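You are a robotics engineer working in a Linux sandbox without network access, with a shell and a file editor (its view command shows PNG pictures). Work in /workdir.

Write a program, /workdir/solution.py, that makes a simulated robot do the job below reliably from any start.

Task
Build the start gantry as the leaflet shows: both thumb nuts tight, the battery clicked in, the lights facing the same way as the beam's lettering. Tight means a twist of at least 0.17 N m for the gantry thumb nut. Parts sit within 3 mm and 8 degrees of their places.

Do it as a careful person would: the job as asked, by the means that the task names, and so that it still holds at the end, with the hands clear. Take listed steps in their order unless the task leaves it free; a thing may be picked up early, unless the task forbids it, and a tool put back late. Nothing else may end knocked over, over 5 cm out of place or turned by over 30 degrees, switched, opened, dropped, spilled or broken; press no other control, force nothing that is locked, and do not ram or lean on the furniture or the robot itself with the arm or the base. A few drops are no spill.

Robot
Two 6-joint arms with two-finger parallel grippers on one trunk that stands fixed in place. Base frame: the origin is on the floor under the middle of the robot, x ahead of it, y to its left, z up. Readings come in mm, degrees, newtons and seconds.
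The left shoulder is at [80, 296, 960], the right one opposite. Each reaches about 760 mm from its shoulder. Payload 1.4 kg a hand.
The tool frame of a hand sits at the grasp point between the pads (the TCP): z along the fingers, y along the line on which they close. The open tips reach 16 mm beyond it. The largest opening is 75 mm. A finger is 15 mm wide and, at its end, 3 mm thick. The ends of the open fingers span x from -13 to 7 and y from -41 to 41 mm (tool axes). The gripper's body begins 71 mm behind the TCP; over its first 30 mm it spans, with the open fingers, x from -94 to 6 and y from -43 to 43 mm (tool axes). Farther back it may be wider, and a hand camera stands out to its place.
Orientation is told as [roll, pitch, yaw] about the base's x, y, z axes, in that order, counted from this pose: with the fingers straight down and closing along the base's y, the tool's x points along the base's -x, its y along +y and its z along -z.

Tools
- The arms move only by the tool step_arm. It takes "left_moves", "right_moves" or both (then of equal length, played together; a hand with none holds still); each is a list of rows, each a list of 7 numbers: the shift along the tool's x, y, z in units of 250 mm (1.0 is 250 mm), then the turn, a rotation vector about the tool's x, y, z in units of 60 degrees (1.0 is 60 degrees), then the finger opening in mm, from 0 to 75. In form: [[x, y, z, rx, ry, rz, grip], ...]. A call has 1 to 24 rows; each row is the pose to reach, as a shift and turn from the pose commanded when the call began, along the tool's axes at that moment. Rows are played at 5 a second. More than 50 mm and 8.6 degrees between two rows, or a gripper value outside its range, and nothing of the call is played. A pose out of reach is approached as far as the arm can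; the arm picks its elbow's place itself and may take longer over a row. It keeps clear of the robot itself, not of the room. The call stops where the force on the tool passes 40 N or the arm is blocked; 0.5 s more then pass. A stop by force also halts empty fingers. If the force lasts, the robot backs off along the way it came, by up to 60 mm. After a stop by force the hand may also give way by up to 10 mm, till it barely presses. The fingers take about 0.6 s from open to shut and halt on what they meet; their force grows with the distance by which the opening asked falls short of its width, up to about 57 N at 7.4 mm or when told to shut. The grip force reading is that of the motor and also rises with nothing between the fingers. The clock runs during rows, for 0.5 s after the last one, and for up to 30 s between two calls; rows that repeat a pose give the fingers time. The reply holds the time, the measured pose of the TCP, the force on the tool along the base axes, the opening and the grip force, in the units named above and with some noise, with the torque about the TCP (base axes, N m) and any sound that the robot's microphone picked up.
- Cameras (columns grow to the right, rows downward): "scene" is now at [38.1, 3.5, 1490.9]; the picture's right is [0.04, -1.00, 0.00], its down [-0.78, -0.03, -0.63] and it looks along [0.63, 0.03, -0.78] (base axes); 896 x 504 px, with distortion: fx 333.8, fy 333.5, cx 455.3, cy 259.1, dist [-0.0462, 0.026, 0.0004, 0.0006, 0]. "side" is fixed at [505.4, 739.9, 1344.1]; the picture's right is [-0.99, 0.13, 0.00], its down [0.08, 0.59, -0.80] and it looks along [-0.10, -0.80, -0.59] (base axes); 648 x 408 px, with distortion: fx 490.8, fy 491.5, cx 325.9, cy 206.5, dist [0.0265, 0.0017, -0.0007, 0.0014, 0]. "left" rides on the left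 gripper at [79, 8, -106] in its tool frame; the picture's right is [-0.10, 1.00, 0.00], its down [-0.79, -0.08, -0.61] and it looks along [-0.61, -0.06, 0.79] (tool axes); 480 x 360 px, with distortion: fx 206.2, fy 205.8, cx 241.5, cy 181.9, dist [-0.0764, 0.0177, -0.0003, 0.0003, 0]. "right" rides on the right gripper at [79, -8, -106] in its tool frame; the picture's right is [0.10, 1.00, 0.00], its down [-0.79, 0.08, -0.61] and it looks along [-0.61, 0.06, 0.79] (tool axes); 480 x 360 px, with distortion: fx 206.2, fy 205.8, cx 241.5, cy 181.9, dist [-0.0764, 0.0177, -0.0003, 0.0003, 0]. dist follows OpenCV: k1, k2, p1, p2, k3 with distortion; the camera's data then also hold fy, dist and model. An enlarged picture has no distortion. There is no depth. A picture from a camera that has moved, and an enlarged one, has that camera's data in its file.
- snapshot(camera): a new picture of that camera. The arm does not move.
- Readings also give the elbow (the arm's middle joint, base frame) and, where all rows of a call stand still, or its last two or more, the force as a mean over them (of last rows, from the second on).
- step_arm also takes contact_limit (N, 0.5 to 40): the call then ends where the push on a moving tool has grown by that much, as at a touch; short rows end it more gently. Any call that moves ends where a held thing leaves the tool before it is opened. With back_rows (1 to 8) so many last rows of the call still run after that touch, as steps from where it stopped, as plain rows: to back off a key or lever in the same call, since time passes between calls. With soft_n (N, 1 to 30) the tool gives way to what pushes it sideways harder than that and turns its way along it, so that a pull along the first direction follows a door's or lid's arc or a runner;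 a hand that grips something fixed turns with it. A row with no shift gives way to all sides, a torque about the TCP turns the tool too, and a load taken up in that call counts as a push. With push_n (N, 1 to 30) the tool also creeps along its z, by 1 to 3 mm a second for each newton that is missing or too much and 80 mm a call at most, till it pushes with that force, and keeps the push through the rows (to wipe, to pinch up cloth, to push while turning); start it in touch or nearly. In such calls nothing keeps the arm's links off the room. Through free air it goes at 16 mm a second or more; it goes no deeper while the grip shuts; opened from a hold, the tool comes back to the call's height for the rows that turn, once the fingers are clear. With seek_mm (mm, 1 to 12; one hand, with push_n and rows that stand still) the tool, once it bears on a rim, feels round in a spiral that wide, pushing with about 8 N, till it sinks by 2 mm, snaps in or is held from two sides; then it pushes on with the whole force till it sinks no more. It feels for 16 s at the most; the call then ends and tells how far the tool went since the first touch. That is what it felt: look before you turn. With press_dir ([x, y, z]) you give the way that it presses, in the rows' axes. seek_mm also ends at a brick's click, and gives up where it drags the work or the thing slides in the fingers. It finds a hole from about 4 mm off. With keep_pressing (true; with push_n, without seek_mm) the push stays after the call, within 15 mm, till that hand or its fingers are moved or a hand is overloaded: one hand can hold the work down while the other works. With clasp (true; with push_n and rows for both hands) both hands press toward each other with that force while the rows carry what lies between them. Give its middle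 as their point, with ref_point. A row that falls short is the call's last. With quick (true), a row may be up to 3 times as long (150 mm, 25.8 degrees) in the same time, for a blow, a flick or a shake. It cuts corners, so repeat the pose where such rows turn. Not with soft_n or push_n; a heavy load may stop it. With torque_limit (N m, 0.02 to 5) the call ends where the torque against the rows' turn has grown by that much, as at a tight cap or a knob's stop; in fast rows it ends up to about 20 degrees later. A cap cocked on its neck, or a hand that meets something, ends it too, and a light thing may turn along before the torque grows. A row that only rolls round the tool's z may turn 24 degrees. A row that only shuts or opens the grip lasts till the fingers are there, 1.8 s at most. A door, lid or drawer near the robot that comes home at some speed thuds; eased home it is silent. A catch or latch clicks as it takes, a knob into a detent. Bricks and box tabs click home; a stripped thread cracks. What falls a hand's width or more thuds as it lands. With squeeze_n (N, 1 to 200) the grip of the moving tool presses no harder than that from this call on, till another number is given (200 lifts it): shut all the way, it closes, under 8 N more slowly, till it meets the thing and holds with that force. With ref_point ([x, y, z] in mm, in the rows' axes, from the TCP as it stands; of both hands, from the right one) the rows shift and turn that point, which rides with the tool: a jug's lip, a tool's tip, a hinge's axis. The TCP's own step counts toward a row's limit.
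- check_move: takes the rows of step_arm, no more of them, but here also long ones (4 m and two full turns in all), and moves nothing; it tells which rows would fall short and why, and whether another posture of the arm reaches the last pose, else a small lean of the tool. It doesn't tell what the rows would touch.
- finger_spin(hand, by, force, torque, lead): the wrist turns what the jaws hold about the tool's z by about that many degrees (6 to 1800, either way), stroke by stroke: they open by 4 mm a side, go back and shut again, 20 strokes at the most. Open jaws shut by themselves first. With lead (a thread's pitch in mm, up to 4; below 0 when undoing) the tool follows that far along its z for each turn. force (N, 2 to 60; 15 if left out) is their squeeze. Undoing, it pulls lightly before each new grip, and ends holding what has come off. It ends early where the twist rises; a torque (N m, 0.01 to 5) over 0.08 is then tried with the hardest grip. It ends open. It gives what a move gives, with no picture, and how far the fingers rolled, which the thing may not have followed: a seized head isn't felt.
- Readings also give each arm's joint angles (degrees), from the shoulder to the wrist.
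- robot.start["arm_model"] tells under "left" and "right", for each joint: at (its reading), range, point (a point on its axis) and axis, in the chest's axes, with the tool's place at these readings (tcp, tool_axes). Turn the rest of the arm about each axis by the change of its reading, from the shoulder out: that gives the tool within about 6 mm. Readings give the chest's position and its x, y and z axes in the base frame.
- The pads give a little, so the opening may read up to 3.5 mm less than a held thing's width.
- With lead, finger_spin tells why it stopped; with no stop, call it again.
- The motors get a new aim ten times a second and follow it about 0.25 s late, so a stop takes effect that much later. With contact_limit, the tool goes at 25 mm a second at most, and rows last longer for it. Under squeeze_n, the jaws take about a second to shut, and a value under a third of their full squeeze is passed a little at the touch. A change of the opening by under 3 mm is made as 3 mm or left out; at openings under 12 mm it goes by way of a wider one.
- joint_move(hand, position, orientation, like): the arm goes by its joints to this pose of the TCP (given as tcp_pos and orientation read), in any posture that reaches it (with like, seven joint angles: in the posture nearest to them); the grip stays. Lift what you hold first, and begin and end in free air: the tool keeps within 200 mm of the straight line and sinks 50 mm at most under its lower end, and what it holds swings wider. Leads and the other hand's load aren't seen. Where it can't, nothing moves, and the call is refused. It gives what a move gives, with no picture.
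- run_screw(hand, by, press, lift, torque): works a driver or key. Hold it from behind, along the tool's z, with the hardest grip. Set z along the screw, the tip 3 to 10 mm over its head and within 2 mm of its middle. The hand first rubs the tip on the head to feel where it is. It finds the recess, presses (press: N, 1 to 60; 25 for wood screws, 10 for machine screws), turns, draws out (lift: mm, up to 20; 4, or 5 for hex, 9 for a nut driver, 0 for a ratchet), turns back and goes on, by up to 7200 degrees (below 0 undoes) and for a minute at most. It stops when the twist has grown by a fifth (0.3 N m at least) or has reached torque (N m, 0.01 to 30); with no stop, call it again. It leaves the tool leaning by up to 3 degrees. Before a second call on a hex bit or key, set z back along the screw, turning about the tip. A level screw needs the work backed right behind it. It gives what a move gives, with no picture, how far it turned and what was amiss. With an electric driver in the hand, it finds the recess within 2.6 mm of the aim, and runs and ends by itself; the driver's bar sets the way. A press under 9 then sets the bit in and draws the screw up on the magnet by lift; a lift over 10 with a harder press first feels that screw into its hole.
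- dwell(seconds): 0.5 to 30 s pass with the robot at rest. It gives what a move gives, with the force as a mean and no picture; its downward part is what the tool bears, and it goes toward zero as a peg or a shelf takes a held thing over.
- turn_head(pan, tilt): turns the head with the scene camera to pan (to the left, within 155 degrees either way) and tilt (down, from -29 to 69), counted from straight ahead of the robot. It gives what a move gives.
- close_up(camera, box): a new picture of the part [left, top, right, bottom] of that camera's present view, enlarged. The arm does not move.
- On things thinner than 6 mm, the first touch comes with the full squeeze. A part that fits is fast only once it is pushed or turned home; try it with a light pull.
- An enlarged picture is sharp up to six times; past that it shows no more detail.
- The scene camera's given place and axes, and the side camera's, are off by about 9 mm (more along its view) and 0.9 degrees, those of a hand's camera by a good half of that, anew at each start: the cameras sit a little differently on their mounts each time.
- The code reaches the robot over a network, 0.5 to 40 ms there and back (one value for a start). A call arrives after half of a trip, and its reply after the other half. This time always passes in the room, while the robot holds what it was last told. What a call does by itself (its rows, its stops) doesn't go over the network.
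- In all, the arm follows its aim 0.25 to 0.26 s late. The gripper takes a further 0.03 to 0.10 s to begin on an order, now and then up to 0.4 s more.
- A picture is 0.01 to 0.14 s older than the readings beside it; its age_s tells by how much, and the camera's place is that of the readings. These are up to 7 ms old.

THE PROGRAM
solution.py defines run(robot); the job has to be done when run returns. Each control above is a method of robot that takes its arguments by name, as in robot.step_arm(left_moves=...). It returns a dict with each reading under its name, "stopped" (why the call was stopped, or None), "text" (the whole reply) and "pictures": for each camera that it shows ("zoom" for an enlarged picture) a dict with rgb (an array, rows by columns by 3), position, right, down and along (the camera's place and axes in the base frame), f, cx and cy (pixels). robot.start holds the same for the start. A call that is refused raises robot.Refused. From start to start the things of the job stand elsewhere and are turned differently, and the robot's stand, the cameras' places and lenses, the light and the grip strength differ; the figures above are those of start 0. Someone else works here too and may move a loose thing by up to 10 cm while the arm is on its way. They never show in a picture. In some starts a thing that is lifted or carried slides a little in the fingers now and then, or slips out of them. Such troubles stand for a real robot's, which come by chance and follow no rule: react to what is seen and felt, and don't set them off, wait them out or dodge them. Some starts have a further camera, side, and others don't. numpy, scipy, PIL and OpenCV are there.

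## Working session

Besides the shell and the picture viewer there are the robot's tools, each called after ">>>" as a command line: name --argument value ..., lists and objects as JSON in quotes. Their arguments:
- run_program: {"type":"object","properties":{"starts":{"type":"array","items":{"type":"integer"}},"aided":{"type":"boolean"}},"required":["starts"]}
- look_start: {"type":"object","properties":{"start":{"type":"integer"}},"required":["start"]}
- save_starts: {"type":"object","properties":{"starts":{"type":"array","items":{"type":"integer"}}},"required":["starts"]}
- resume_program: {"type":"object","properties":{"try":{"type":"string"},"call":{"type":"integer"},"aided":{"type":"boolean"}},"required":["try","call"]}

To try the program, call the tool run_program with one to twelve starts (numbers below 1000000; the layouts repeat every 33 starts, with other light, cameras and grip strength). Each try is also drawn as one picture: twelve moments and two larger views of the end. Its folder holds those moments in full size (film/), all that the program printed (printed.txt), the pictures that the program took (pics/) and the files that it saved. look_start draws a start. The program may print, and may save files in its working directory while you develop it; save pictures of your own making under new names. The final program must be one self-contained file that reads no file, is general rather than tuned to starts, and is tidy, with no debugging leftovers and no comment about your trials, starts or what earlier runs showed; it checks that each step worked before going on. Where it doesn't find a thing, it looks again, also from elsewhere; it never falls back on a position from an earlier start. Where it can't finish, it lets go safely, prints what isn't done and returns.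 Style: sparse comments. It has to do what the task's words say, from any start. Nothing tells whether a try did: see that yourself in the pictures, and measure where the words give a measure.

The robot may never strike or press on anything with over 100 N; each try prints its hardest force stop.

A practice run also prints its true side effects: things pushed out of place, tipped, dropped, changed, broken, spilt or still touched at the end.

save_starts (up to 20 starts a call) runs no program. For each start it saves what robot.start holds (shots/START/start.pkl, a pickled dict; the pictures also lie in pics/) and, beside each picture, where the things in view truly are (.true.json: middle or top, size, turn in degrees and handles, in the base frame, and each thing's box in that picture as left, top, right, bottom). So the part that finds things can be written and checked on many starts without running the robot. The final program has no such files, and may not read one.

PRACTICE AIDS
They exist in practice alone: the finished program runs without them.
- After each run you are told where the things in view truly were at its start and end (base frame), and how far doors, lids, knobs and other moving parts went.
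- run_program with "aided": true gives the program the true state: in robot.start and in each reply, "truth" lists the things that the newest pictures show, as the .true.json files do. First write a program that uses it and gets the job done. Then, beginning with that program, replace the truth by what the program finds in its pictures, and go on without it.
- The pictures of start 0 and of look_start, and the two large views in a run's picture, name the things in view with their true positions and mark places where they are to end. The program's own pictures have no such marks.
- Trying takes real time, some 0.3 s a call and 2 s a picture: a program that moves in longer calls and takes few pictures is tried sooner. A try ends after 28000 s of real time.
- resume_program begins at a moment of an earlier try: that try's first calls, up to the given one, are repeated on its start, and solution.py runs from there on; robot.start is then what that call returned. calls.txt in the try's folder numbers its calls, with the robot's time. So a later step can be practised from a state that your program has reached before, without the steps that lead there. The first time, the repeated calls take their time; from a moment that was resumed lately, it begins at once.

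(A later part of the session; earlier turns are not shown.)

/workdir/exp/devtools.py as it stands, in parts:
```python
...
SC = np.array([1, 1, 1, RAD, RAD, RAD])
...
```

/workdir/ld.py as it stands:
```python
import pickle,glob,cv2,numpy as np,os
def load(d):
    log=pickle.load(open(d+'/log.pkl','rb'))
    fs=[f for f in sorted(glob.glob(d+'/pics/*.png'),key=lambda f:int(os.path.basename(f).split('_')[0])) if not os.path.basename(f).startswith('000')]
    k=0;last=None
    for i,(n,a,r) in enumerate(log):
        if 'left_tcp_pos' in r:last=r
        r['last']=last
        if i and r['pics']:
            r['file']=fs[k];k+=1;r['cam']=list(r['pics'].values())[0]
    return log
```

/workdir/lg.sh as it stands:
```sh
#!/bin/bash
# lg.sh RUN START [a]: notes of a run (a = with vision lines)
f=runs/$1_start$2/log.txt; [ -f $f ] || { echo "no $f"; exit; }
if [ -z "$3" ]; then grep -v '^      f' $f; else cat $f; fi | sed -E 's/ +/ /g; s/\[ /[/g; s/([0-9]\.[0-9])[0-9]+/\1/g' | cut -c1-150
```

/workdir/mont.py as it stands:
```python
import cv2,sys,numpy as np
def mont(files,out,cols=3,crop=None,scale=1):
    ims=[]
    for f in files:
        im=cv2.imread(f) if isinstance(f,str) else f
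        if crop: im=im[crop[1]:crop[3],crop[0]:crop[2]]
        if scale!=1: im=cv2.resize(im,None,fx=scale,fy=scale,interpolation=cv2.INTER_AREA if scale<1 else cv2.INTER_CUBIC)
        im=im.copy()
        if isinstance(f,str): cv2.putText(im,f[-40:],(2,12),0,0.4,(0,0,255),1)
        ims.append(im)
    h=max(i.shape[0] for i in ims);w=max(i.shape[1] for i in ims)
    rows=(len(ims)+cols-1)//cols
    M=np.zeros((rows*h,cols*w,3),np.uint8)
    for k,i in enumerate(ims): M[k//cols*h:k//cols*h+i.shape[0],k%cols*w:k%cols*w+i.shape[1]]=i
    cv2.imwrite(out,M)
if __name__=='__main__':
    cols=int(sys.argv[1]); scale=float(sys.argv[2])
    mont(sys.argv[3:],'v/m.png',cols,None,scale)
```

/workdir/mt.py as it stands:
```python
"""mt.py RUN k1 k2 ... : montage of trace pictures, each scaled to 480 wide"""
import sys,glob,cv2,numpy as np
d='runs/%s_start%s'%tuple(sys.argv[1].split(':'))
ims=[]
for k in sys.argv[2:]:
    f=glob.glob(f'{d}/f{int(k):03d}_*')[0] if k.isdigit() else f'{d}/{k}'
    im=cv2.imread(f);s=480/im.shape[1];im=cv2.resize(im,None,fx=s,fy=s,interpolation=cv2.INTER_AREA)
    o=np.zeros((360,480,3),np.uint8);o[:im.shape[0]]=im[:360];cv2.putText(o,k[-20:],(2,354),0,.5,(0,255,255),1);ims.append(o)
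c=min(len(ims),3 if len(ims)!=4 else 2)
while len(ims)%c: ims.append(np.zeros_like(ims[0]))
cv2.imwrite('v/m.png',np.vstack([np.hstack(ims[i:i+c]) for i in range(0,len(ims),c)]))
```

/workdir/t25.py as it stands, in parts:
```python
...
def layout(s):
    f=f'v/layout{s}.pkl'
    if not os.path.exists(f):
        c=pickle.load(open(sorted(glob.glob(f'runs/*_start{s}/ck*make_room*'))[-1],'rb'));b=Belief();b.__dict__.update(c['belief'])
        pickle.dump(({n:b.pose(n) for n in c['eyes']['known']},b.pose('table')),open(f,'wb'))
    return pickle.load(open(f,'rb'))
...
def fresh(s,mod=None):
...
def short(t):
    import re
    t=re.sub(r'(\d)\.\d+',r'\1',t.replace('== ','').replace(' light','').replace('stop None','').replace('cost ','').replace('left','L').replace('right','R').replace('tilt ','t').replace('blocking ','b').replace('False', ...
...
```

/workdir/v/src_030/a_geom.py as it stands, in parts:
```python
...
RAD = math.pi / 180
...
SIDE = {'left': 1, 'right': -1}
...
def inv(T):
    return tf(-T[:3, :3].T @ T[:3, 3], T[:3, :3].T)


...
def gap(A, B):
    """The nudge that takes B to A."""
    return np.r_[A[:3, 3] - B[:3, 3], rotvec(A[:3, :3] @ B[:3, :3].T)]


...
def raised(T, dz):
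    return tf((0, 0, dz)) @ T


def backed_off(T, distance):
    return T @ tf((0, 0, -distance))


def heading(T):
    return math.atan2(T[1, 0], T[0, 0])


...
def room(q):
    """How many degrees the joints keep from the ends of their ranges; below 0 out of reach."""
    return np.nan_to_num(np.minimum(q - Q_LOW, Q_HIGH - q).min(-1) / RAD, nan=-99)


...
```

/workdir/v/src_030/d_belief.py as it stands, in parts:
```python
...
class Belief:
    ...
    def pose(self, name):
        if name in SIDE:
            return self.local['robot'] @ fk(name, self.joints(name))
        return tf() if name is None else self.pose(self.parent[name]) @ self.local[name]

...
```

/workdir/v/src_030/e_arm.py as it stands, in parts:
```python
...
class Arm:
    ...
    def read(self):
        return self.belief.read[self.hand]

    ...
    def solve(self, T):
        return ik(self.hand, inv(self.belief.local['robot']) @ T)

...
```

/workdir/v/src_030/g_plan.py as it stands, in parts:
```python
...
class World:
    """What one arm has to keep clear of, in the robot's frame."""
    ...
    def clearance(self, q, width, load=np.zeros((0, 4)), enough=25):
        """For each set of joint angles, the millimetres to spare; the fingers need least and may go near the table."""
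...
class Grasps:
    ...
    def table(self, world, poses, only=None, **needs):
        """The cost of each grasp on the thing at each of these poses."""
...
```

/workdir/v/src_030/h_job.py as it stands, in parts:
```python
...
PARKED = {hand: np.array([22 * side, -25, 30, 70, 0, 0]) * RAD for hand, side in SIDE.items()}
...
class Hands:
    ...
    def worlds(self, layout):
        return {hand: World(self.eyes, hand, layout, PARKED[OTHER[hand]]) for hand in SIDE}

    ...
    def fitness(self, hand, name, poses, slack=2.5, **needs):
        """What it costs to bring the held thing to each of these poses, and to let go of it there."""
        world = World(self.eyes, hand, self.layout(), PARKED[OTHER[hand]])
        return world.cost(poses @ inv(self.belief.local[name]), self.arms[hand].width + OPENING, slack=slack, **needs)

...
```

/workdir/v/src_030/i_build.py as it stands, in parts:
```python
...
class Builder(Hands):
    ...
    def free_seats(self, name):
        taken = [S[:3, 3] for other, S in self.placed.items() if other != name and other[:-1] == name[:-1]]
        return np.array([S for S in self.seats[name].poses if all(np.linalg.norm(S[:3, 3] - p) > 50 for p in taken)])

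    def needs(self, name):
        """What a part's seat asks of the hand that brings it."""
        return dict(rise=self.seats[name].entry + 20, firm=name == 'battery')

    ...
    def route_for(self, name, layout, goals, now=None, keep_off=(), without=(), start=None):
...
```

```bash
cd /workdir && cat src/d_belief.py; cat > t53.py <<'E'
import sys; sys.argv=sys.argv[:1]
src=open('t25.py').read().split("def short(t)")[0]; exec(src)
for s in (16,49,65,32):
    try: j=fresh(s)
    except Exception as e: print(s,e); continue
    print(s,{n:(T[:2,3].round().tolist(),round(heading(T)/RAD)) for n,T in j.layout()})
    for n in (('tower 1','tower 2') if s in (16,49) else ('flag',)):
        w=j.worlds(j.layout(n))
        for h in SIDE:
            c=j.grasps[n].table(w[h],j.pose(n)@j.things[n].twins);print('  ',n,h,np.isfinite(c).sum(),c.min())
E
python3 t53.py
```

```text
# ---------------------------------------------------------------- what is believed about the arms and the parts

# Per joint: zero error, give under load, play in the gears, and what is left over at each pose.
JOINT_ERRORS = np.array([[0] * 6, [0, 0.03, 0.18, 0.1, 0.4, 0.3], [-0.16, -0.07, -0.02, -0.05, -0.1, -0.12], [0] * 6]) * RAD
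JOINT_DOUBTS = np.array([[1, 1.5, 2, 2.5, 1.5, 2], [0, 0.05, 0.12, 0.2, 0.3, 0.3], [0.03] * 6,
                         [0.06, 0.04, 0.04, 0.06, 0.08, 0.1]]) * RAD


class Belief:
    """A Kalman filter over the joints' errors and a tree of frames: the robot, its cameras and the things."""

    def __init__(self):
        self.cov = np.zeros((0, 0))
        self.slot, self.parent, self.local = {}, {}, {}
        self.errors, self.read, self.play = {}, {}, {}
        self.put('robot', None, tf(), variance((0, 0, 2), (0.05, 0.05, 0)))
        for hand in SIDE:
            self.reset(hand, np.diag(JOINT_DOUBTS.ravel() ** 2))
            self.errors[hand], self.play[hand] = JOINT_ERRORS.copy(), np.zeros(6)

    def reset(self, name, cov):
        if name not in self.slot:
            self.slot[name] = np.arange(len(cov)) + len(self.cov)
            self.cov = np.pad(self.cov, (0, len(cov)))
        at = self.slot[name]
        self.cov[at], self.cov[:, at] = 0, 0
        self.cov[np.ix_(at, at)] = cov

    def put(self, name, parent, T, cov):
        self.reset(name, cov)
        self.parent[name], self.local[name] = parent, T

    def copy(self):
        return copy.deepcopy((self.cov, self.local, self.errors))

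    def restore(self, saved):
        cov, local, self.errors = copy.deepcopy(saved)
        self.cov = np.pad(cov, (0, len(self.cov) - len(cov)))
        self.local.update(local)

    def loosen(self, name, cov, about=(0, 0, 0)):
        """Allows for an unseen move of a thing, turning about a point of its own."""
        M = lever(-self.local[name][:3, :3] @ about)
        self.cov[np.ix_(self.slot[name], self.slot[name])] += M @ cov @ M.T

    def moved(self, hand, q, last_way=None):
        """Takes new joint readings; `last_way` is the step by which a long move ended."""
        step = q - self.read.get(hand, q)
        self.read[hand] = q
        self.play[hand] = np.clip(self.play[hand] + step / (0.15 * RAD), -1, 1)
        if last_way is not None:
            self.play[hand] = np.where(abs(last_way) > 0.5 * RAD, np.sign(last_way), self.play[hand])
        keep = np.exp(-abs(step) / (0.4 * RAD))
        zeros, rest = self.slot[hand][:6], self.slot[hand][18:]
        self.errors[hand][3] *= keep
        self.cov[rest] *= keep[:, None]
        self.cov[:, rest] *= keep
        self.cov[rest, rest] += (1 - keep ** 2) * JOINT_DOUBTS[3] ** 2
        self.cov[zeros, zeros] += (0.02 * RAD) ** 2 * abs(step).max()

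    def misreading(self, hand, q, play):
        """By how much the joints truly stand beyond their readings there."""
        zero, give, slack, _ = self.errors[hand]
        return zero + give * loads(hand, q) + slack * play

    def joints(self, hand):
        q = self.read[hand]
        return q + self.misreading(hand, q, self.play[hand]) + self.errors[hand][3]

    def frame(self, name):
        """A frame's pose in the room, and how that is nudged by the filter's errors."""
        G = np.zeros((6, len(self.cov)))
        if name is None:
            return tf(), G
        if name in SIDE:
            q, parent = self.joints(name), 'robot'
            factors = np.r_[np.ones(6), loads(name, self.read[name]), self.play[name], np.ones(6)]
            local, own = fk(name, q), np.tile(jacobian(name, q), 4) * factors
        else:
            parent, local, own = self.parent[name], self.local[name], np.eye(6)
        outer, G = self.frame(parent)
        G = lever(outer[:3, :3] @ local[:3, 3]) @ G
        G[:, self.slot[name]] += axes(outer) @ own
        return outer @ local, G

    def pose(self, name):
        if name in SIDE:
            return self.local['robot'] @ fk(name, self.joints(name))
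        return tf() if name is None else self.pose(self.parent[name]) @ self.local[name]

    def between(self, observer, name):
        """A frame's pose in the observer's frame, and how that is nudged by the filter's errors."""
        (C, GC), (T, GT) = self.frame(observer), self.frame(name)
        return inv(C) @ T, axes(C).T @ (GT - lever(T[:3, 3] - C[:3, 3]) @ GC)

    def doubt(self, observer, name):
        """The covariance of a frame's pose against the observer's, in the room's axes."""
        A = axes(self.pose(observer)) @ self.between(observer, name)[1]
        return A @ self.cov @ A.T

    def excuse(self, observer, name, off):
        """Allows for a sighting that is much farther off than expected. Returns the noise to add to it."""
        cov = np.outer(off, off) + np.diag(off ** 2)
        free = np.zeros(6) if name in SIDE else np.ones(6) if self.parent[name] else np.array([1, 1, 0, 0, 0, 1])
        if free.any():
            A = axes(self.pose(self.parent[name]))
            self.loosen(name, A.T @ (cov * np.outer(free, free)) @ A)
        return cov * np.outer(1 - free, 1 - free)

    def shift(self, change):
        for name, at in self.slot.items():
            if name in SIDE:
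                self.errors[name] += change[at].reshape(4, 6)
            else:
                self.local[name] = nudged(self.local[name], change[at])

    def observe(self, observer, name, seen, information):
        """Takes a pose that was measured in the observer's frame and axes."""
        change = np.zeros(len(self.cov))
        for _ in range(2):
            T, A = self.between(observer, name)
            gain = self.cov @ A.T @ np.linalg.solve(np.eye(6) + information @ A @ self.cov @ A.T, information)
            more = gain @ (gap(seen, T) + A @ change) - change
            self.shift(more)
            change += more
        self.cov -= gain @ A @ self.cov
        self.cov = (self.cov + self.cov.T) / 2

    def hand_over(self, name, parent):
        """From now on the thing rides with this parent."""
        T, A = self.between(parent, name)
        F = np.eye(len(self.cov))
        F[self.slot[name]] = A
        self.cov = F @ self.cov @ F.T
        self.parent[name], self.local[name] = parent, T

    def relabel(self, name, symmetry):
        """Names a thing's pose by another of the poses that look the same."""
        at, M = self.slot[name], lever(self.local[name][:3, :3] @ symmetry[:3, 3])
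        self.cov[at] = M @ self.cov[at]
        self.cov[:, at] = self.cov[:, at] @ M.T
        self.local[name] = self.local[name] @ symmetry
16 {'base': ([494.0, 16.0], -87), 'beam': ([418.0, -110.0], -91), 'tower 1': ([568.0, 214.0], -104), 'tower 2': ([580.0, 152.0], -83), 'red light': ([556.0, -321.0], -115), 'yellow light': ([334.0, -123.0], -105), 'green light': ([485.0, -188.0], 134), 'flag': ([319.0, -243.0], 25), 'nut 1': ([583.0, 79.0], -119), 'nut 2': ([510.0, 302.0], -85), 'battery': ([349.0, 178.0], -131), 'leaflet': ([638.0, -9.0], -89), 'rack': ([472.0, -275.0], 90)}
   tower 1 left 91 0.40593938055185774
   tower 1 right 0 inf
   tower 2 left 66 0.43254558704155904
   tower 2 right 0 inf
49 {'leaflet': ([630.0, -7.0], -89), 'base': ([494.0, 18.0], 93), 'beam': ([418.0, -109.0], -90), 'rack': ([466.0, -328.0], 90), 'battery': ([383.0, 150.0], 50), 'flag': ([320.0, -243.0], 25), 'red light': ([557.0, -318.0], -116), 'yellow light': ([335.0, -123.0], -105), 'green light': ([486.0, -186.0], 134), 'tower 1': ([567.0, 216.0], 76), 'tower 2': ([567.0, 216.0], 76), 'nut 1': ([583.0, 81.0], 0), 'nut 2': ([509.0, 304.0], -6)}
   tower 1 left 0 inf
   tower 1 right 0 inf
   tower 2 left 0 inf
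   tower 2 right 0 inf
65 {'leaflet': ([636.0, 81.0], -91), 'base': ([525.0, 145.0], 73), 'beam': ([400.0, 200.0], -94), 'rack': ([472.0, -184.0], 91), 'battery': ([514.0, 343.0], 104), 'flag': ([363.0, -110.0], 93), 'red light': ([614.0, -268.0], 143), 'yellow light': ([544.0, -115.0], 106), 'green light': ([369.0, -17.0], -154), 'tower 1': ([655.0, 353.0], 28), 'tower 2': ([502.0, 408.0], -6), 'nut 1': ([339.0, 228.0], 8)}
   flag left 9 0.41912304103767095
   flag right 72 0.3700676328300279
32 {'base': ([524.0, 148.0], 73), 'beam': ([399.0, 204.0], -95), 'tower 1': ([656.0, 353.0], -62), 'tower 2': ([505.0, 410.0], -97), 'red light': ([605.0, -266.0], 143), 'yellow light': ([538.0, -112.0], 106), 'green light': ([365.0, -11.0], -154), 'flag': ([356.0, -104.0], 92), 'nut 1': ([359.0, 504.0], 123), 'nut 2': ([338.0, 233.0], -27), 'battery': ([471.0, 335.0], -77), 'leaflet': ([639.0, 81.0], -92), 'rack': ([473.0, -275.0], 90)}
   flag left 9 0.4148442124499819
   flag right 72 0.3681223714251517
```

```bash
cd /workdir && ./lg.sh 030 49 a | head -20 && python3 mt.py 030:49 12 13 14 15
```

```text
 f001 6 t8 scene table b0.3 c0.4 L1934 [0. 0. 0. 0. 0. 0.]
 f002 7 t8 scene leaflet b0.8 c0.6 L570 [0. 0. 0. 0. 0. 0.] id
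 f003 9 t8 scene base b0.8 c0.8 L2613 [0. 0. 0. 0. 0. 0.] id
 f004 10 t8 scene beam b0.8 c0.8 L1205 [0. 0. 0. 0. 0. 0.] id
 f005 11 t8 scene rack b0.8 c0.9 L871 [0. 0. 0. 0. 0. 0.] id
 f006 12 t8 scene battery b0.7 c0.6 L308 [0. 0. 0. 0. 0. 0.] id
 f007 13 t8 scene flag b0.0 c-0.6 L438 [0. 0. 0. 0. 0. 0.] id
 f008 14 t8 scene flag b0.8 c0.7 L451 [0. 0. 0. 0. 0. 0.] id
 f009 15 t8 scene red light b0.6 c0.6 L237 [0. 0. 0. 0. 0. 0.] id
 f010 16 t8 scene yellow light b0.7 c0.7 L185 [0. 0. 0. 0. 0. 0.] id
 f011 17 t8 scene green light b0.7 c0.5 L131 [0. 0. 0. 0. 0. 0.] id
 f012 18 t8 scene tower 1 b0.8 c0.9 L249 [0. 0. 0. 0. 0. 0.] id
 f013 19 t8 scene tower 2 b0.6 c0.9 L249 [0. 0. 0. 0. 0. 0.] id
 f014 20 t8 scene tower 2 b0.6 c0.9 L249 [0. 0. 0. 0. 0. 0.] id
 f015 21 t8 scene tower 2 b0.8 c0.9 L249 [0. 0. 0. 0. 0. 0.] id
 f016 22 t8 scene nut 1 b0.7 c0.9 L154 [0. 0. 0. 0. 0. 0.] id
 f017 23 t8 scene nut 2 b0.8 c0.9 L153 [0. 0. 0. 0. 0. 0.] id
 f018 26 t20 left left b0.7 c0.4 L201 [-2.7 1.3 3.4 0.2 -0.2 0.3]
 f019 27 t20 left base b0.7 c0.5 L2438 [-3.5 -1.8 -8.4 0.4 0.4 -1.8]
 f020 31 t30 left left b0.7 c0.5 L206 [-0. 0.1 0.2 -0.3 0. 0. ]
```

View /workdir/v/m.png

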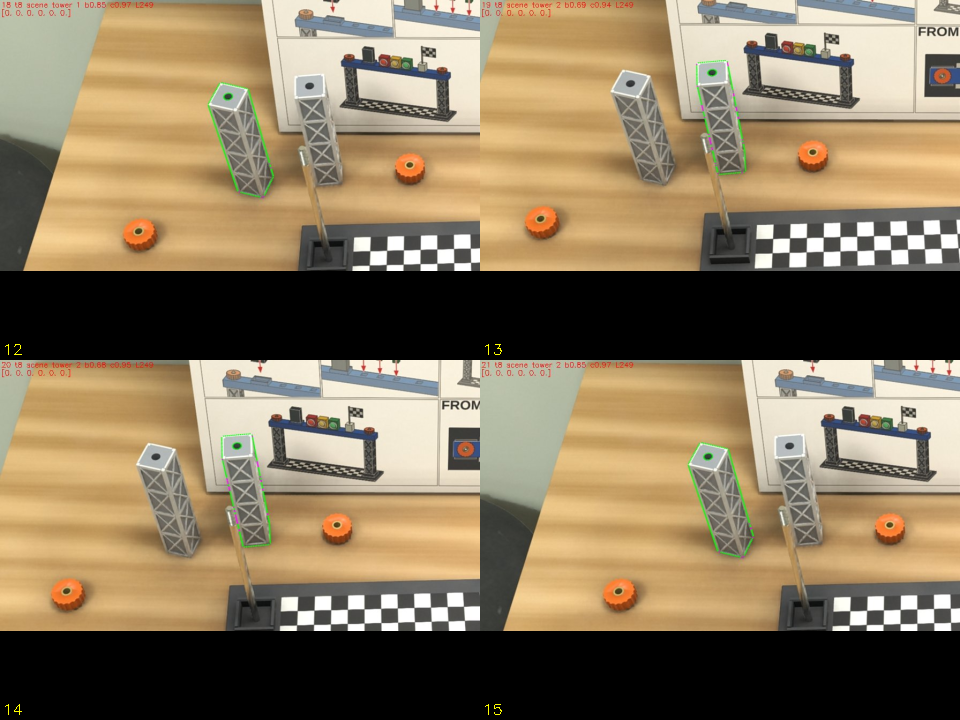

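```bash
cd /workdir && ./lg.sh 030 59 a | sed -n '/== flag/,$p' | head -30; ./lg.sh 030 59 | grep -n "== \|TROUBLE" | head -30; ./lg.sh 030 65 | head -20; ls runs/030_start59/ck*; cat exp/e14.py; cat ck.py
```

```text
 1212 [1047] == flag: right cost 2.4 tilt 30 stop None
 f454 1053 t1224 right flag b0.7 c0.9 L194 [-0.5 -1.2 -0.3 -0.5 0.4 -0.5] id
 f455 1053 t1224 right flag b0.7 c0.9 L194 [-0.6 -1. -0.1 -0.1 0.1 -0.1]
 f456 1056 t1227 right flag b0.8 c0.9 L200 [-0.6 -1.1 -1. -0.5 0.4 -0.2]
 f457 1058 t1228 right flag b0.8 c0.9 L170 [-0.1 0.9 -1.2 -0.2 0.2 0.1]
 1232 [1061] width 16.8 of 18 force 57.2
 f458 1063 t1233 right flag b0.8 c0.9 L127 [1.2 -1.3 -0.3 -0.6 -0.4 -0.3]
 1233 [1063] TROUBLE no place was found to put the flag down
 1236 [1066] TROUBLE no place was found to put the flag down
 1238 [1069] TROUBLE no place was found to put the flag down
 1240 [1072] TROUBLE no place was found to put the flag down
 1242 [1075] TROUBLE no place was found to put the flag down
 1244 [1078] TROUBLE no place was found to put the flag down
 1246 [1081] TROUBLE no place was found to put the flag down
 1246 [1081] TROUBLE no place was found to put the flag down
 1249 [1084] TROUBLE no place was found to put the flag down
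 1251 [1087] TROUBLE no place was found to put the flag down
 1253 [1090] TROUBLE no place was found to put the flag down
 1255 [1093] TROUBLE no place was found to put the flag down
 1257 [1096] TROUBLE no place was found to put the flag down
 1260 [1099] TROUBLE no place was found to put the flag down
10: 147 [144] == tower 1: left cost 1.3 tilt 30 stop None
22: 202 [213] == tower 2: left cost 1.6 tilt 38 stop None
35: 261 [292] == beam: left cost 2.5 tilt 15 stop None
49: 314 [372] == nut 1: left cost 2.7 tilt 30 stop None
58: 365 [433] == screw nut 1 left stroke 234.0
86: 625 [558] == nut 2: left cost 2.8 tilt 30 stop None
95: 665 [610] == screw nut 2 right stroke 241.7
121: 939 [748] == battery: left cost 6.0 tilt 45 stop [300. 160. 740.]
124: 984 [782] == battery: right cost 1.7 tilt 15 stop None
135: 1038 [838] == red light: right cost 1.8 tilt 30 stop None
144: 1095 [914] == green light: right cost 1.5 tilt 30 stop None
153: 1139 [971] == yellow light: right cost 6.3 tilt 38 stop [498.5 -160. 740. ]
156: 1173 [999] == yellow light: right cost 1.8 tilt 30 stop None
166: 1212 [1047] == flag: right cost 2.4 tilt 30 stop None
168: 1233 [1063] TROUBLE no place was found to put the flag down
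169: 1236 [1066] TROUBLE no place was found to put the flag down
170: 1238 [1069] TROUBLE no place was found to put the flag down
171: 1240 [1072] TROUBLE no place was found to put the flag down
172: 1242 [1075] TROUBLE no place was found to put the flag down
173: 1244 [1078] TROUBLE no place was found to put the flag down
174: 1246 [1081] TROUBLE no place was found to put the flag down
175: 1246 [1081] TROUBLE no place was found to put the flag down
176: 1249 [1084] TROUBLE no place was found to put the flag down
177: 1251 [1087] TROUBLE no place was found to put the flag down
178: 1253 [1090] TROUBLE no place was found to put the flag down
179: 1255 [1093] TROUBLE no place was found to put the flag down
180: 1257 [1096] TROUBLE no place was found to put the flag down
181: 1260 [1099] TROUBLE no place was found to put the flag down
 69 [55] site [380. 30.] 90 cost 13.8 from [525.4 145.3]
 69 [55] site beam [48.1 50.1]
 69 [55] == staging beam blocking True later None left 6.3 to [380. 320. 740.]
 92 [67] width 25.4 of 26 force 56.9
 107 [78] put down at height -2.7 off [-6.0 0.1 -0.1 0.1 1.5 -0.1]
 111 [82] == staging green light blocking True later None right 5.6 to [538.5 -380. 740. ]
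 135 [98] width 23.0 of 24 force 57.6
 148 [109] put down at height 5.7 off [0.9 -0.5 5.6 0.0 -0.0 -0.2]
 152 [113] leaving flag None
 157 [116] TROUBLE the place for the base is not clear
 159 [120] site [380. 10.] 90 cost 8.1 from [525.1 148.2]
 159 [120] site beam [43.4 46.1]
 159 [120] leaving flag None
 159 [121] TROUBLE the place for the base is not clear
 167 [125] site [380. 10.] 90 cost 8.1 from [525.1 148.2]
 167 [125] site beam [43.4 46.1]
 167 [125] leaving flag None
 167 [126] TROUBLE the place for the base is not clear
 175 [130] site [380. 10.] 90 cost 8.1 from [525.1 148.2]
 175 [130] site beam [43.4 46.1]
runs/030_start59/ck0000_get_ready.pkl
runs/030_start59/ck0055_make_room.pkl
runs/030_start59/ck0142_steptower1.pkl
runs/030_start59/ck0211_steptower2.pkl
runs/030_start59/ck0290_stepbeam.pkl
runs/030_start59/ck0368_stepnut1.pkl
runs/030_start59/ck0556_stepnut2.pkl
runs/030_start59/ck0746_stepbattery.pkl
runs/030_start59/ck0836_stepredlight.pkl
runs/030_start59/ck0912_stepgreenlight.pkl
runs/030_start59/ck0969_stepyellowlight.pkl
runs/030_start59/ck1045_stepflag.pkl
runs/030_start59/ck1080_stand_down.pkl
CK, FIRST = '/workdir/runs/027_start57/ck0407_stepnut1.pkl', 'nut 1'
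def run(robot):
    r, j = resumed(robot, CK)
    try:
        names = list(j.seats)
        for name in names[names.index(FIRST):]: j.persist(j.step, name)
        for hand in SIDE: j.park(hand)
    except Trouble as e: print('GAVE UP', e)
    except Exception: print(traceback.format_exc()[-900:])
    r.save()
"""ck.py RUN: checkpoints of an old run, by replay"""
import sys,shutil,glob
from replay import rp
d=sys.argv[1]
def hook(g):
    g['Log'].before=0;src=open('exp/devtools.py').read();exec(src[src.index('def checkpoint'):],g);g['Eyes'].trace=lambda *a:None
rp(d,hook,upto=int(sys.argv[2]))
for f in glob.glob('v/rp/ck*'): shutil.copy(f,d)
```

```bash
cd /workdir && cat exp/devtools.py; cat dev.py; cat exp/e11.py; cat build.py
```

```text
import pickle, time, sys, traceback
class Log:
    before = 0
    def __init__(s, robot):
        s.r = robot; s.log = []; s.start = robot.start; s.Refused = robot.Refused; s.t = 0; s.n = 0; s.add('start', {}, robot.start)
    def add(s, n, k, r):
        d = {a: b for a, b in r.items() if a != 'pictures'}
        d['pics'] = {c: {a: b for a, b in p.items() if a != 'rgb'} for c, p in r.get('pictures', {}).items()}
        s.t = r.get('t', s.t); s.log.append((n, k, d))
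    def save(s): pickle.dump(s.log, open('log.pkl', 'wb'))
    def __getattr__(s, n):
        def f(**k):
            try: r = getattr(s.r, n)(**k)
            except s.Refused as e:
                s.add(n, k, {'refused': str(e)}); open('log.txt', 'a').write(f'REFUSED {n} {e}\n'); raise
            s.add(n, k, r)
            odd = [l for l in r.get('text', '').splitlines() if n != 'close_up' and not l.startswith(('t:', 'left', 'right', 'chest', 'head', 'stops so', 'taken', 'stopped ', 'stopped in'))]
            if odd or r.get('stopped'): open('log.txt', 'a').write(f'{s.t:5.0f} [{len(s.log)}] SAYS {(r.get("stopped") or "")[:90]} {odd}\n'[:300].rstrip() + '\n')
            return r
        return f
np.set_printoptions(precision=2, suppress=True, linewidth=200)
SC = np.array([1, 1, 1, RAD, RAD, RAD])
def _trace(self, views, name, best, blockers, tried=()):
    view = views[0]; im = np.clip(view.image[..., ::-1], 0, 255).astype(np.uint8).copy()
    shape = table_shape() if name == 'table' else self.shape(name)
    e = seen_edges(view, shape, best.pose, blockers, .5)
    if e is not None:
        for (u, v), k in zip(e['uv'], edge_terms(view, e, best.pose, .2)[3]): cv2.circle(im, (int(u*16), int(v*16)), 10, (0,255,0) if k > .5 else (255,0,255), -1, cv2.LINE_AA, 4)
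    n = len(self.robot.log); off = gap(best.pose, self.belief.pose(name)) / SC if name in self.known + list(SIDE) else np.zeros(6)
    text = f'{n} t{self.robot.t:.0f} {view.camera[:5]} {name} b{best.backed:.2f} c{best.coloured:.2f} L{best.length:.0f}'
    cv2.putText(im, text, (2, 13), 0, .45, (0,0,255), 1); cv2.putText(im, str(off.round(1)), (2, 28), 0, .45, (0,0,255), 1)
    self.k = getattr(self, 'k', 0) + 1
    cv2.imwrite(f'f{self.k:03d}_{name.replace(" ", "")}.jpg', im, [cv2.IMWRITE_JPEG_QUALITY, 85])
    open('log.txt', 'a').write(f'      f{self.k:03d} {text} {off.round(1)}{" id" if tried else ""}\n')
def _note(self, text):
    open('log.txt', 'a').write(f'{self.robot.t:5.0f} [{len(self.robot.log)}] {text}\n')
if 'Eyes' in globals(): Eyes.trace = _trace
if 'Hands' in globals(): Hands.note = _note
def checkpoint(j, tag):
    n = len(j.robot.log) - 1 + getattr(j.robot, 'before', 0)
    s = dict(belief=j.belief.__dict__, eyes={k: getattr(j.eyes, k) for k in ('known', 'phantoms', 'wood')},
             lenses={c: {k: (v.shape if k == 'rgb' else v) for k, v in p.items()} for c, p in j.eyes.lenses.items()},
             arms={h: {k: ({a: b for a, b in v.items() if a != 'pictures'} if k == 'reply' else v) for k, v in a.__dict__.items() if k not in ('robot', 'belief')} for h, a in j.arms.items()},
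             job={k: v for k, v in j.__dict__.items() if k in ('placed', 'site', 'done', 'fast', 'attempts', 'pad_give', 'shoved')}, n=n)
    pickle.dump(s, open(f'ck{n:04d}_{tag.replace(" ", "")}.pkl', 'wb'))
def resumed(robot, path):
    s = pickle.load(open(path, 'rb')); r = Log(robot); r.before = s['n']
    pics = {c.split()[0]: dict(p, rgb=np.zeros(p['rgb'], np.uint8)) for c, p in s['lenses'].items()}
    r.start = dict(s['arms']['left']['reply'], **{k: v for k, v in s['arms']['right']['reply'].items() if k.startswith('right')}, pictures=pics)
    j = Builder(r); j.belief.__dict__.update(s['belief']); j.eyes.__dict__.update(s['eyes']); j.__dict__.update(s['job']); j.done = set(j.done); j.placed = s['job'].get('fitted', j.placed)
    for h, a in j.arms.items(): a.__dict__.update(s['arms'][h])
    return r, j
if 'Builder' in globals():
    _persist = Builder.persist
    def _kept(self, step, *args):
        checkpoint(self, step.__name__ + ''.join(args)); return _persist(self, step, *args)
    Builder.persist = _kept
import pickle,glob,os,sys,json,time
DIM={}
def D(n,v): return DIM.setdefault(n,v)
for f in sorted(glob.glob('/workdir/src/*.py')): exec(compile(open(f).read(),f,'exec'))
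from ld import load
from mont import mont
np.set_printoptions(precision=2,suppress=True,linewidth=200)
def campose(c):
    U,_,V=np.linalg.svd(np.array([c['right'],c['down'],c['along']]).T);return tf(c['position'],U@V)
def mkview(r,pose=None):
    c=dict(r['cam']);c['rgb']=cv2.imread(r['file'])[...,::-1].copy()
    if 'dist' in c:
        K=np.array([[c['f'],0,c['cx']],[0,c['fy'],c['cy']],[0,0,1]]);K2=K.copy();K2[1,1]=c['f'];c['rgb']=cv2.undistort(c['rgb'],K,np.array(c['dist'],float),None,K2)
    return View(c,campose(c) if pose is None else pose,(195,158,104))
def draw(view,items,up=1,blockers=(),crop=None):
    im=np.clip(view.image[...,::-1],0,255).astype(np.uint8).copy()
    if up!=1: im=cv2.resize(im,None,fx=up,fy=up,interpolation=cv2.INTER_CUBIC)
    al=[]
    for shape,T in items:
        e=seen_edges(view,shape,T,blockers,.5)
        if e is None: continue
        b=edge_terms(view,e,T,.2)[3]
        for (u,v),k in zip((e['uv']+.5)*up-.5,b): cv2.circle(im,(int(u*16),int(v*16)),14,(0,255,0) if k>.5 else (255,0,255),-1,cv2.LINE_AA,4)
        al.append(e['uv']*up)
    if crop and al:
        al=np.vstack(al);c=(al.min(0)+al.max(0))/2;x=int(np.clip(c[0]-crop[0]/2,0,max(0,im.shape[1]-crop[0])));y=int(np.clip(c[1]-crop[1]/2,0,max(0,im.shape[0]-crop[1])));im=im[y:y+crop[1],x:x+crop[0]]
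    return im
def shapes():
    return {'gantry base':base_shape(),'gantry beam':beam_shape(),'truss tower':tower_shape(),'gantry thumb nut':nut_shape(),'block battery':battery_shape(),'red start light':light_shape(RED),'yellow start light':light_shape(YELLOW),'green start light':light_shape(GREEN),'chequered flag':flag_shape()}
def nearest_truth(r,th,name):
    v=campose(r['cam']);c=r['cam'];best=None
    for t in th:
        if t['name']==name:
            d=(t['centre']-v[:3,3])@v[:3,:3];e=np.hypot(d[0]/d[2]*c['f']+c['cx']-(448 if c['position'][2]>1400 else 240),d[1]/d[2]*c['f']+c['cy']-(252 if c['position'][2]>1400 else 180))
            if best is None or e<best[0]: best=(e,t)
    return best[1]
SC=np.array([1,1,1,RAD,RAD,RAD])
def spread(a,b): return np.linalg.inv(variance(a,b))
def dimfit(obs,keys,iters=4,widths=(1.2,.8,.5,.3,.2,.2),prior=1.0):
    """obs: list of dicts(views=[(view,maker)],T,belief,expected); makers build shapes from DIM."""
    d0=np.array([DIM[k] for k in keys],float);n=len(keys)
    for w in widths:
      for it in range(2):
        cache={}
        def get(mk):
            if mk not in cache:
                s=mk();ds=[]
                for k in keys:
                    DIM[k]+=1e-5;s2=mk();DIM[k]-=1e-5
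                    ds.append((s2.edges[:,[0,1,2,15]]-s.edges[:,[0,1,2,15]])/1e-5 if len(s2.edges)==len(s.edges) else np.zeros((len(s.edges),4)))
                cache[mk]=(s,np.array(ds))
            return cache[mk]
        A=np.eye(n)/prior**2;b=(d0-np.array([DIM[k] for k in keys]))/prior**2;keep=[]
        for o in obs:
            H=np.zeros((6+n,6+n));g=np.zeros(6+n);T=o['T'];bs=[]
            for v,mk in o['views']:
                s,ds=get(mk);e=seen_edges(v,s,T,o.get('blockers',()),2.5*w)
                if e is None: continue
                idx,bulge=LAST;r,J,wt,bk=edge_terms(v,e,T,w);bs.append(np.average(bk,weights=e['weight']))
                dP=(ds[:,idx,:3]+ds[:,idx,3:]*bulge)@T[:3,:3].T
                J=np.c_[J,(dP*J[:,:3]).sum(2).T];H+=(J.T*wt)@J;g+=(J.T*wt)@r
            o['b']=np.mean(bs) if bs else 0
            H[:6,:6]+=o['belief'];g[:6]+=o['belief']@gap(o['expected'],T);Hi=np.linalg.inv(H[:6,:6])
            A+=H[6:,6:]-H[6:,:6]@Hi@H[:6,6:];b+=g[6:]-H[6:,:6]@Hi@g[:6];keep.append((Hi,H[:6,6:],g[:6]))
        dd=np.linalg.solve(A,b)
        for k,x in zip(keys,dd): DIM[k]+=x
        for o,(Hi,B,g) in zip(obs,keep): o['T']=nudged(o['T'],Hi@(g-B@dd))
    print('  '.join(f'{k} {DIM[k]:.2f}({s:.2f})' for k,s in zip(keys,np.sqrt(np.diag(np.linalg.inv(A))))),'| backed',np.array([o['b'] for o in obs]))

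_run, _Builder = run, Builder
class TimeUp(BaseException): pass
_add = Log.add
def _capped(s, n, k, r):
    _add(s, n, k, r)
    if s.t > 2700: raise TimeUp
Log.add = _capped
def run(robot):
    r = Log(robot); t0 = time.process_time()
    try: _run(r)
    except TimeUp: print('TIME CAP')
    except Exception: print(traceback.format_exc()[-600:])
    r.save(); print('t', round(r.t), 'cpu', round(time.process_time() - t0))
import sys,re,glob,json,os
"""build.py [extra files]: dev build. build.py final: the tidy program."""
src=''.join(open(f).read() for f in sorted(glob.glob('/workdir/src/*.py')))
src=re.sub(r"D\('\w+', *(-?[\w.]+)\)",r'\1',src)
if sys.argv[1:]==['final']:
    src=''.join(l for l in src.splitlines(True) if not l.rstrip().endswith('#D'))
else:
    src+=open('/workdir/exp/devtools.py').read()+''.join(open(f).read() for f in sys.argv[1:])
open('/workdir/solution.py','w').write(src);compile(src,'solution.py','exec');print(src.count('\n'),'lines')
```

```bash
cd /workdir && cat > ckj.py <<'E'
"""ckjob(path): a kinematic Builder in the state of a checkpoint"""
import sys; _a=sys.argv; sys.argv=sys.argv[:1]
exec(open('t25.py').read().split("def short(t)")[0]); sys.argv=_a
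def ckjob(path):
    s=pickle.load(open(path,'rb'));j=fresh(0);j.belief.__dict__.update(s['belief']);j.eyes.known=s['eyes']['known'];j.__dict__.update(s['job'])
    for h,a in j.arms.items(): a.__dict__.update(s['arms'][h]); a.hw=a.width*(a.grip==0)
    return j
E
cat > t54.py <<'E'
exec(open('ckj.py').read())
j=ckjob('runs/030_start59/ck1080_stand_down.pkl');name='flag';hand='right'
seats=j.pose('beam')@j.free_seats(name)
for sl in (2.5,6,12): print(sl,j.fitness(hand,name,seats,slack=sl,**j.needs(name)))
tool=seats[0]@inv(j.belief.local[name]);print(tool.round(2))
w=World(j.eyes,hand,j.layout(),PARKED['left'])
for back,up in [(0,0),(40,0),(0,32),(20,0)]:
    q=j.arms[hand].solve(backed_off(raised(tool,up),back)[None]);print(back,up,(q/RAD).round(),room(q),w.clearance(q,31,enough=12))
print(j.attempts)
j0=ckjob('runs/030_start59/ck1045_stepflag.pkl')
m=j0.route_for(name,j0.layout(name),seats);G=j0.grasps[name].poses[m.grasp];print(m.cost,(seats[0]@G).round(2), gap(tool,seats[0]@G)/SC,gap(tool,seats[0]@G)[:3])
tool=seats[0]@G
for back,up in [(0,0),(40,0),(0,32),(20,0)]:
    q=j.arms[hand].solve(backed_off(raised(tool,up),back)[None]);print(back,up,(q/RAD).round(),room(q),w.clearance(q,31,enough=12))
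E
python3 t54.py; sed -n '/^def ik/,/^def jacobian/p' src/a_geom.py
```

```text
2.5 [inf]
6 [inf]
12 [inf]
[[ -0.08  -1.     0.03 423.74]
 [ -0.87   0.08   0.48 118.62]
 [ -0.48   0.01  -0.88 902.52]
 [  0.     0.     0.     1.  ]]
0 0 [[ 46.  59. -54.  63.  18. -36.]] [21.25] [4.73]
40 0 [[ 44.  55. -55.  68.  19. -37.]] [16.12] [12.]
0 32 [[ 46.  nan  nan  nan  18. -36.]] [-99.] [nan]
20 0 [[ 45.  57. -54.  65.  19. -36.]] [18.93] [12.]
Counter({'flag': 7, 'base': 1, 'tower 1': 1, 'tower 2': 1, 'beam': 1, 'nut 1': 1, 'nut 2': 1, 'battery': 1, 'red light': 1, 'green light': 1, 'yellow light': 1})
2.388891378760981 [[ -0.08  -1.     0.04 423.77]
 [ -0.86   0.09   0.5  118.52]
 [ -0.5    0.01  -0.87 902.98]
 [  0.     0.     0.     1.  ]] [-0.03  0.1  -0.46 -1.13  0.24  0.03] [-0.03  0.1  -0.46]
0 0 [[ 46.  57. -50.  60.  19. -35.]] [24.43] [3.72]
40 0 [[ 44.  52. -50.  64.  20. -37.]] [19.6] [12.]
0 32 [[ 46.  62. -67.  72.  19. -35.]] [12.09] [12.]
20 0 [[ 45.  54. -49.  62.  19. -36.]] [22.21] [12.]
def ik(hand, T):
    """Joint angles for one tool pose or for many; not a number where the arm is too short."""
    W = T @ inv(WRIST_TO_TOOL)
    w = W[..., :3, 3] - shoulder(hand)
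    q1 = np.arctan2(w[..., 1], w[..., 0])
    c, s = np.cos(q1)[..., None], np.sin(q1)[..., None]
    ahead, aside = c * W[..., 0, :3] + s * W[..., 1, :3], c * W[..., 1, :3] - s * W[..., 0, :3]
    pitch = np.arctan2(-W[..., 2, 0], ahead[..., 0])
    r = np.hypot(w[..., 0], w[..., 1]) - 20 - 74 * np.cos(pitch)
    z = w[..., 2] + 74 * np.sin(pitch)
    a, b, d = 264, math.hypot(245, 60), np.hypot(r, z)
    with np.errstate(invalid='ignore'):
        q2 = np.arctan2(r, z) - np.arccos((a * a + d * d - b * b) / (2 * a * d))
        q3 = math.pi - np.arccos((a * a + b * b - d * d) / (2 * a * b)) - math.atan2(245, 60)
    return np.stack([q1, q2, q3, pitch - q2 - q3, np.arcsin(aside[..., 0].clip(-1, 1)),
                     np.arctan2(-aside[..., 2], aside[..., 1])], -1)


def room(q):
    """How many degrees the joints keep from the ends of their ranges; below 0 out of reach."""
    return np.nan_to_num(np.minimum(q - Q_LOW, Q_HIGH - q).min(-1) / RAD, nan=-99)


def read_joints(reply, hand):
    """The joint readings, sharpened by the finer reading of the tool's pose."""
    j, s = reply[hand + '_joint angles'], SIDE[hand]
    q = np.array([-s * j[0], j[1], j[3] - 90, j[4], s * (j[5] - 90), -s * j[6]]) * RAD
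    w = np.array([10] * 3 + [18 / RAD] * 3)
    A = np.vstack([jacobian(hand, q) * w[:, None], np.eye(6) * 20 / RAD])
    b = np.r_[gap(read_pose(reply, hand), fk(hand, q)) * w, np.zeros(6)]
    return q + np.linalg.lstsq(A, b, rcond=None)[0]
```

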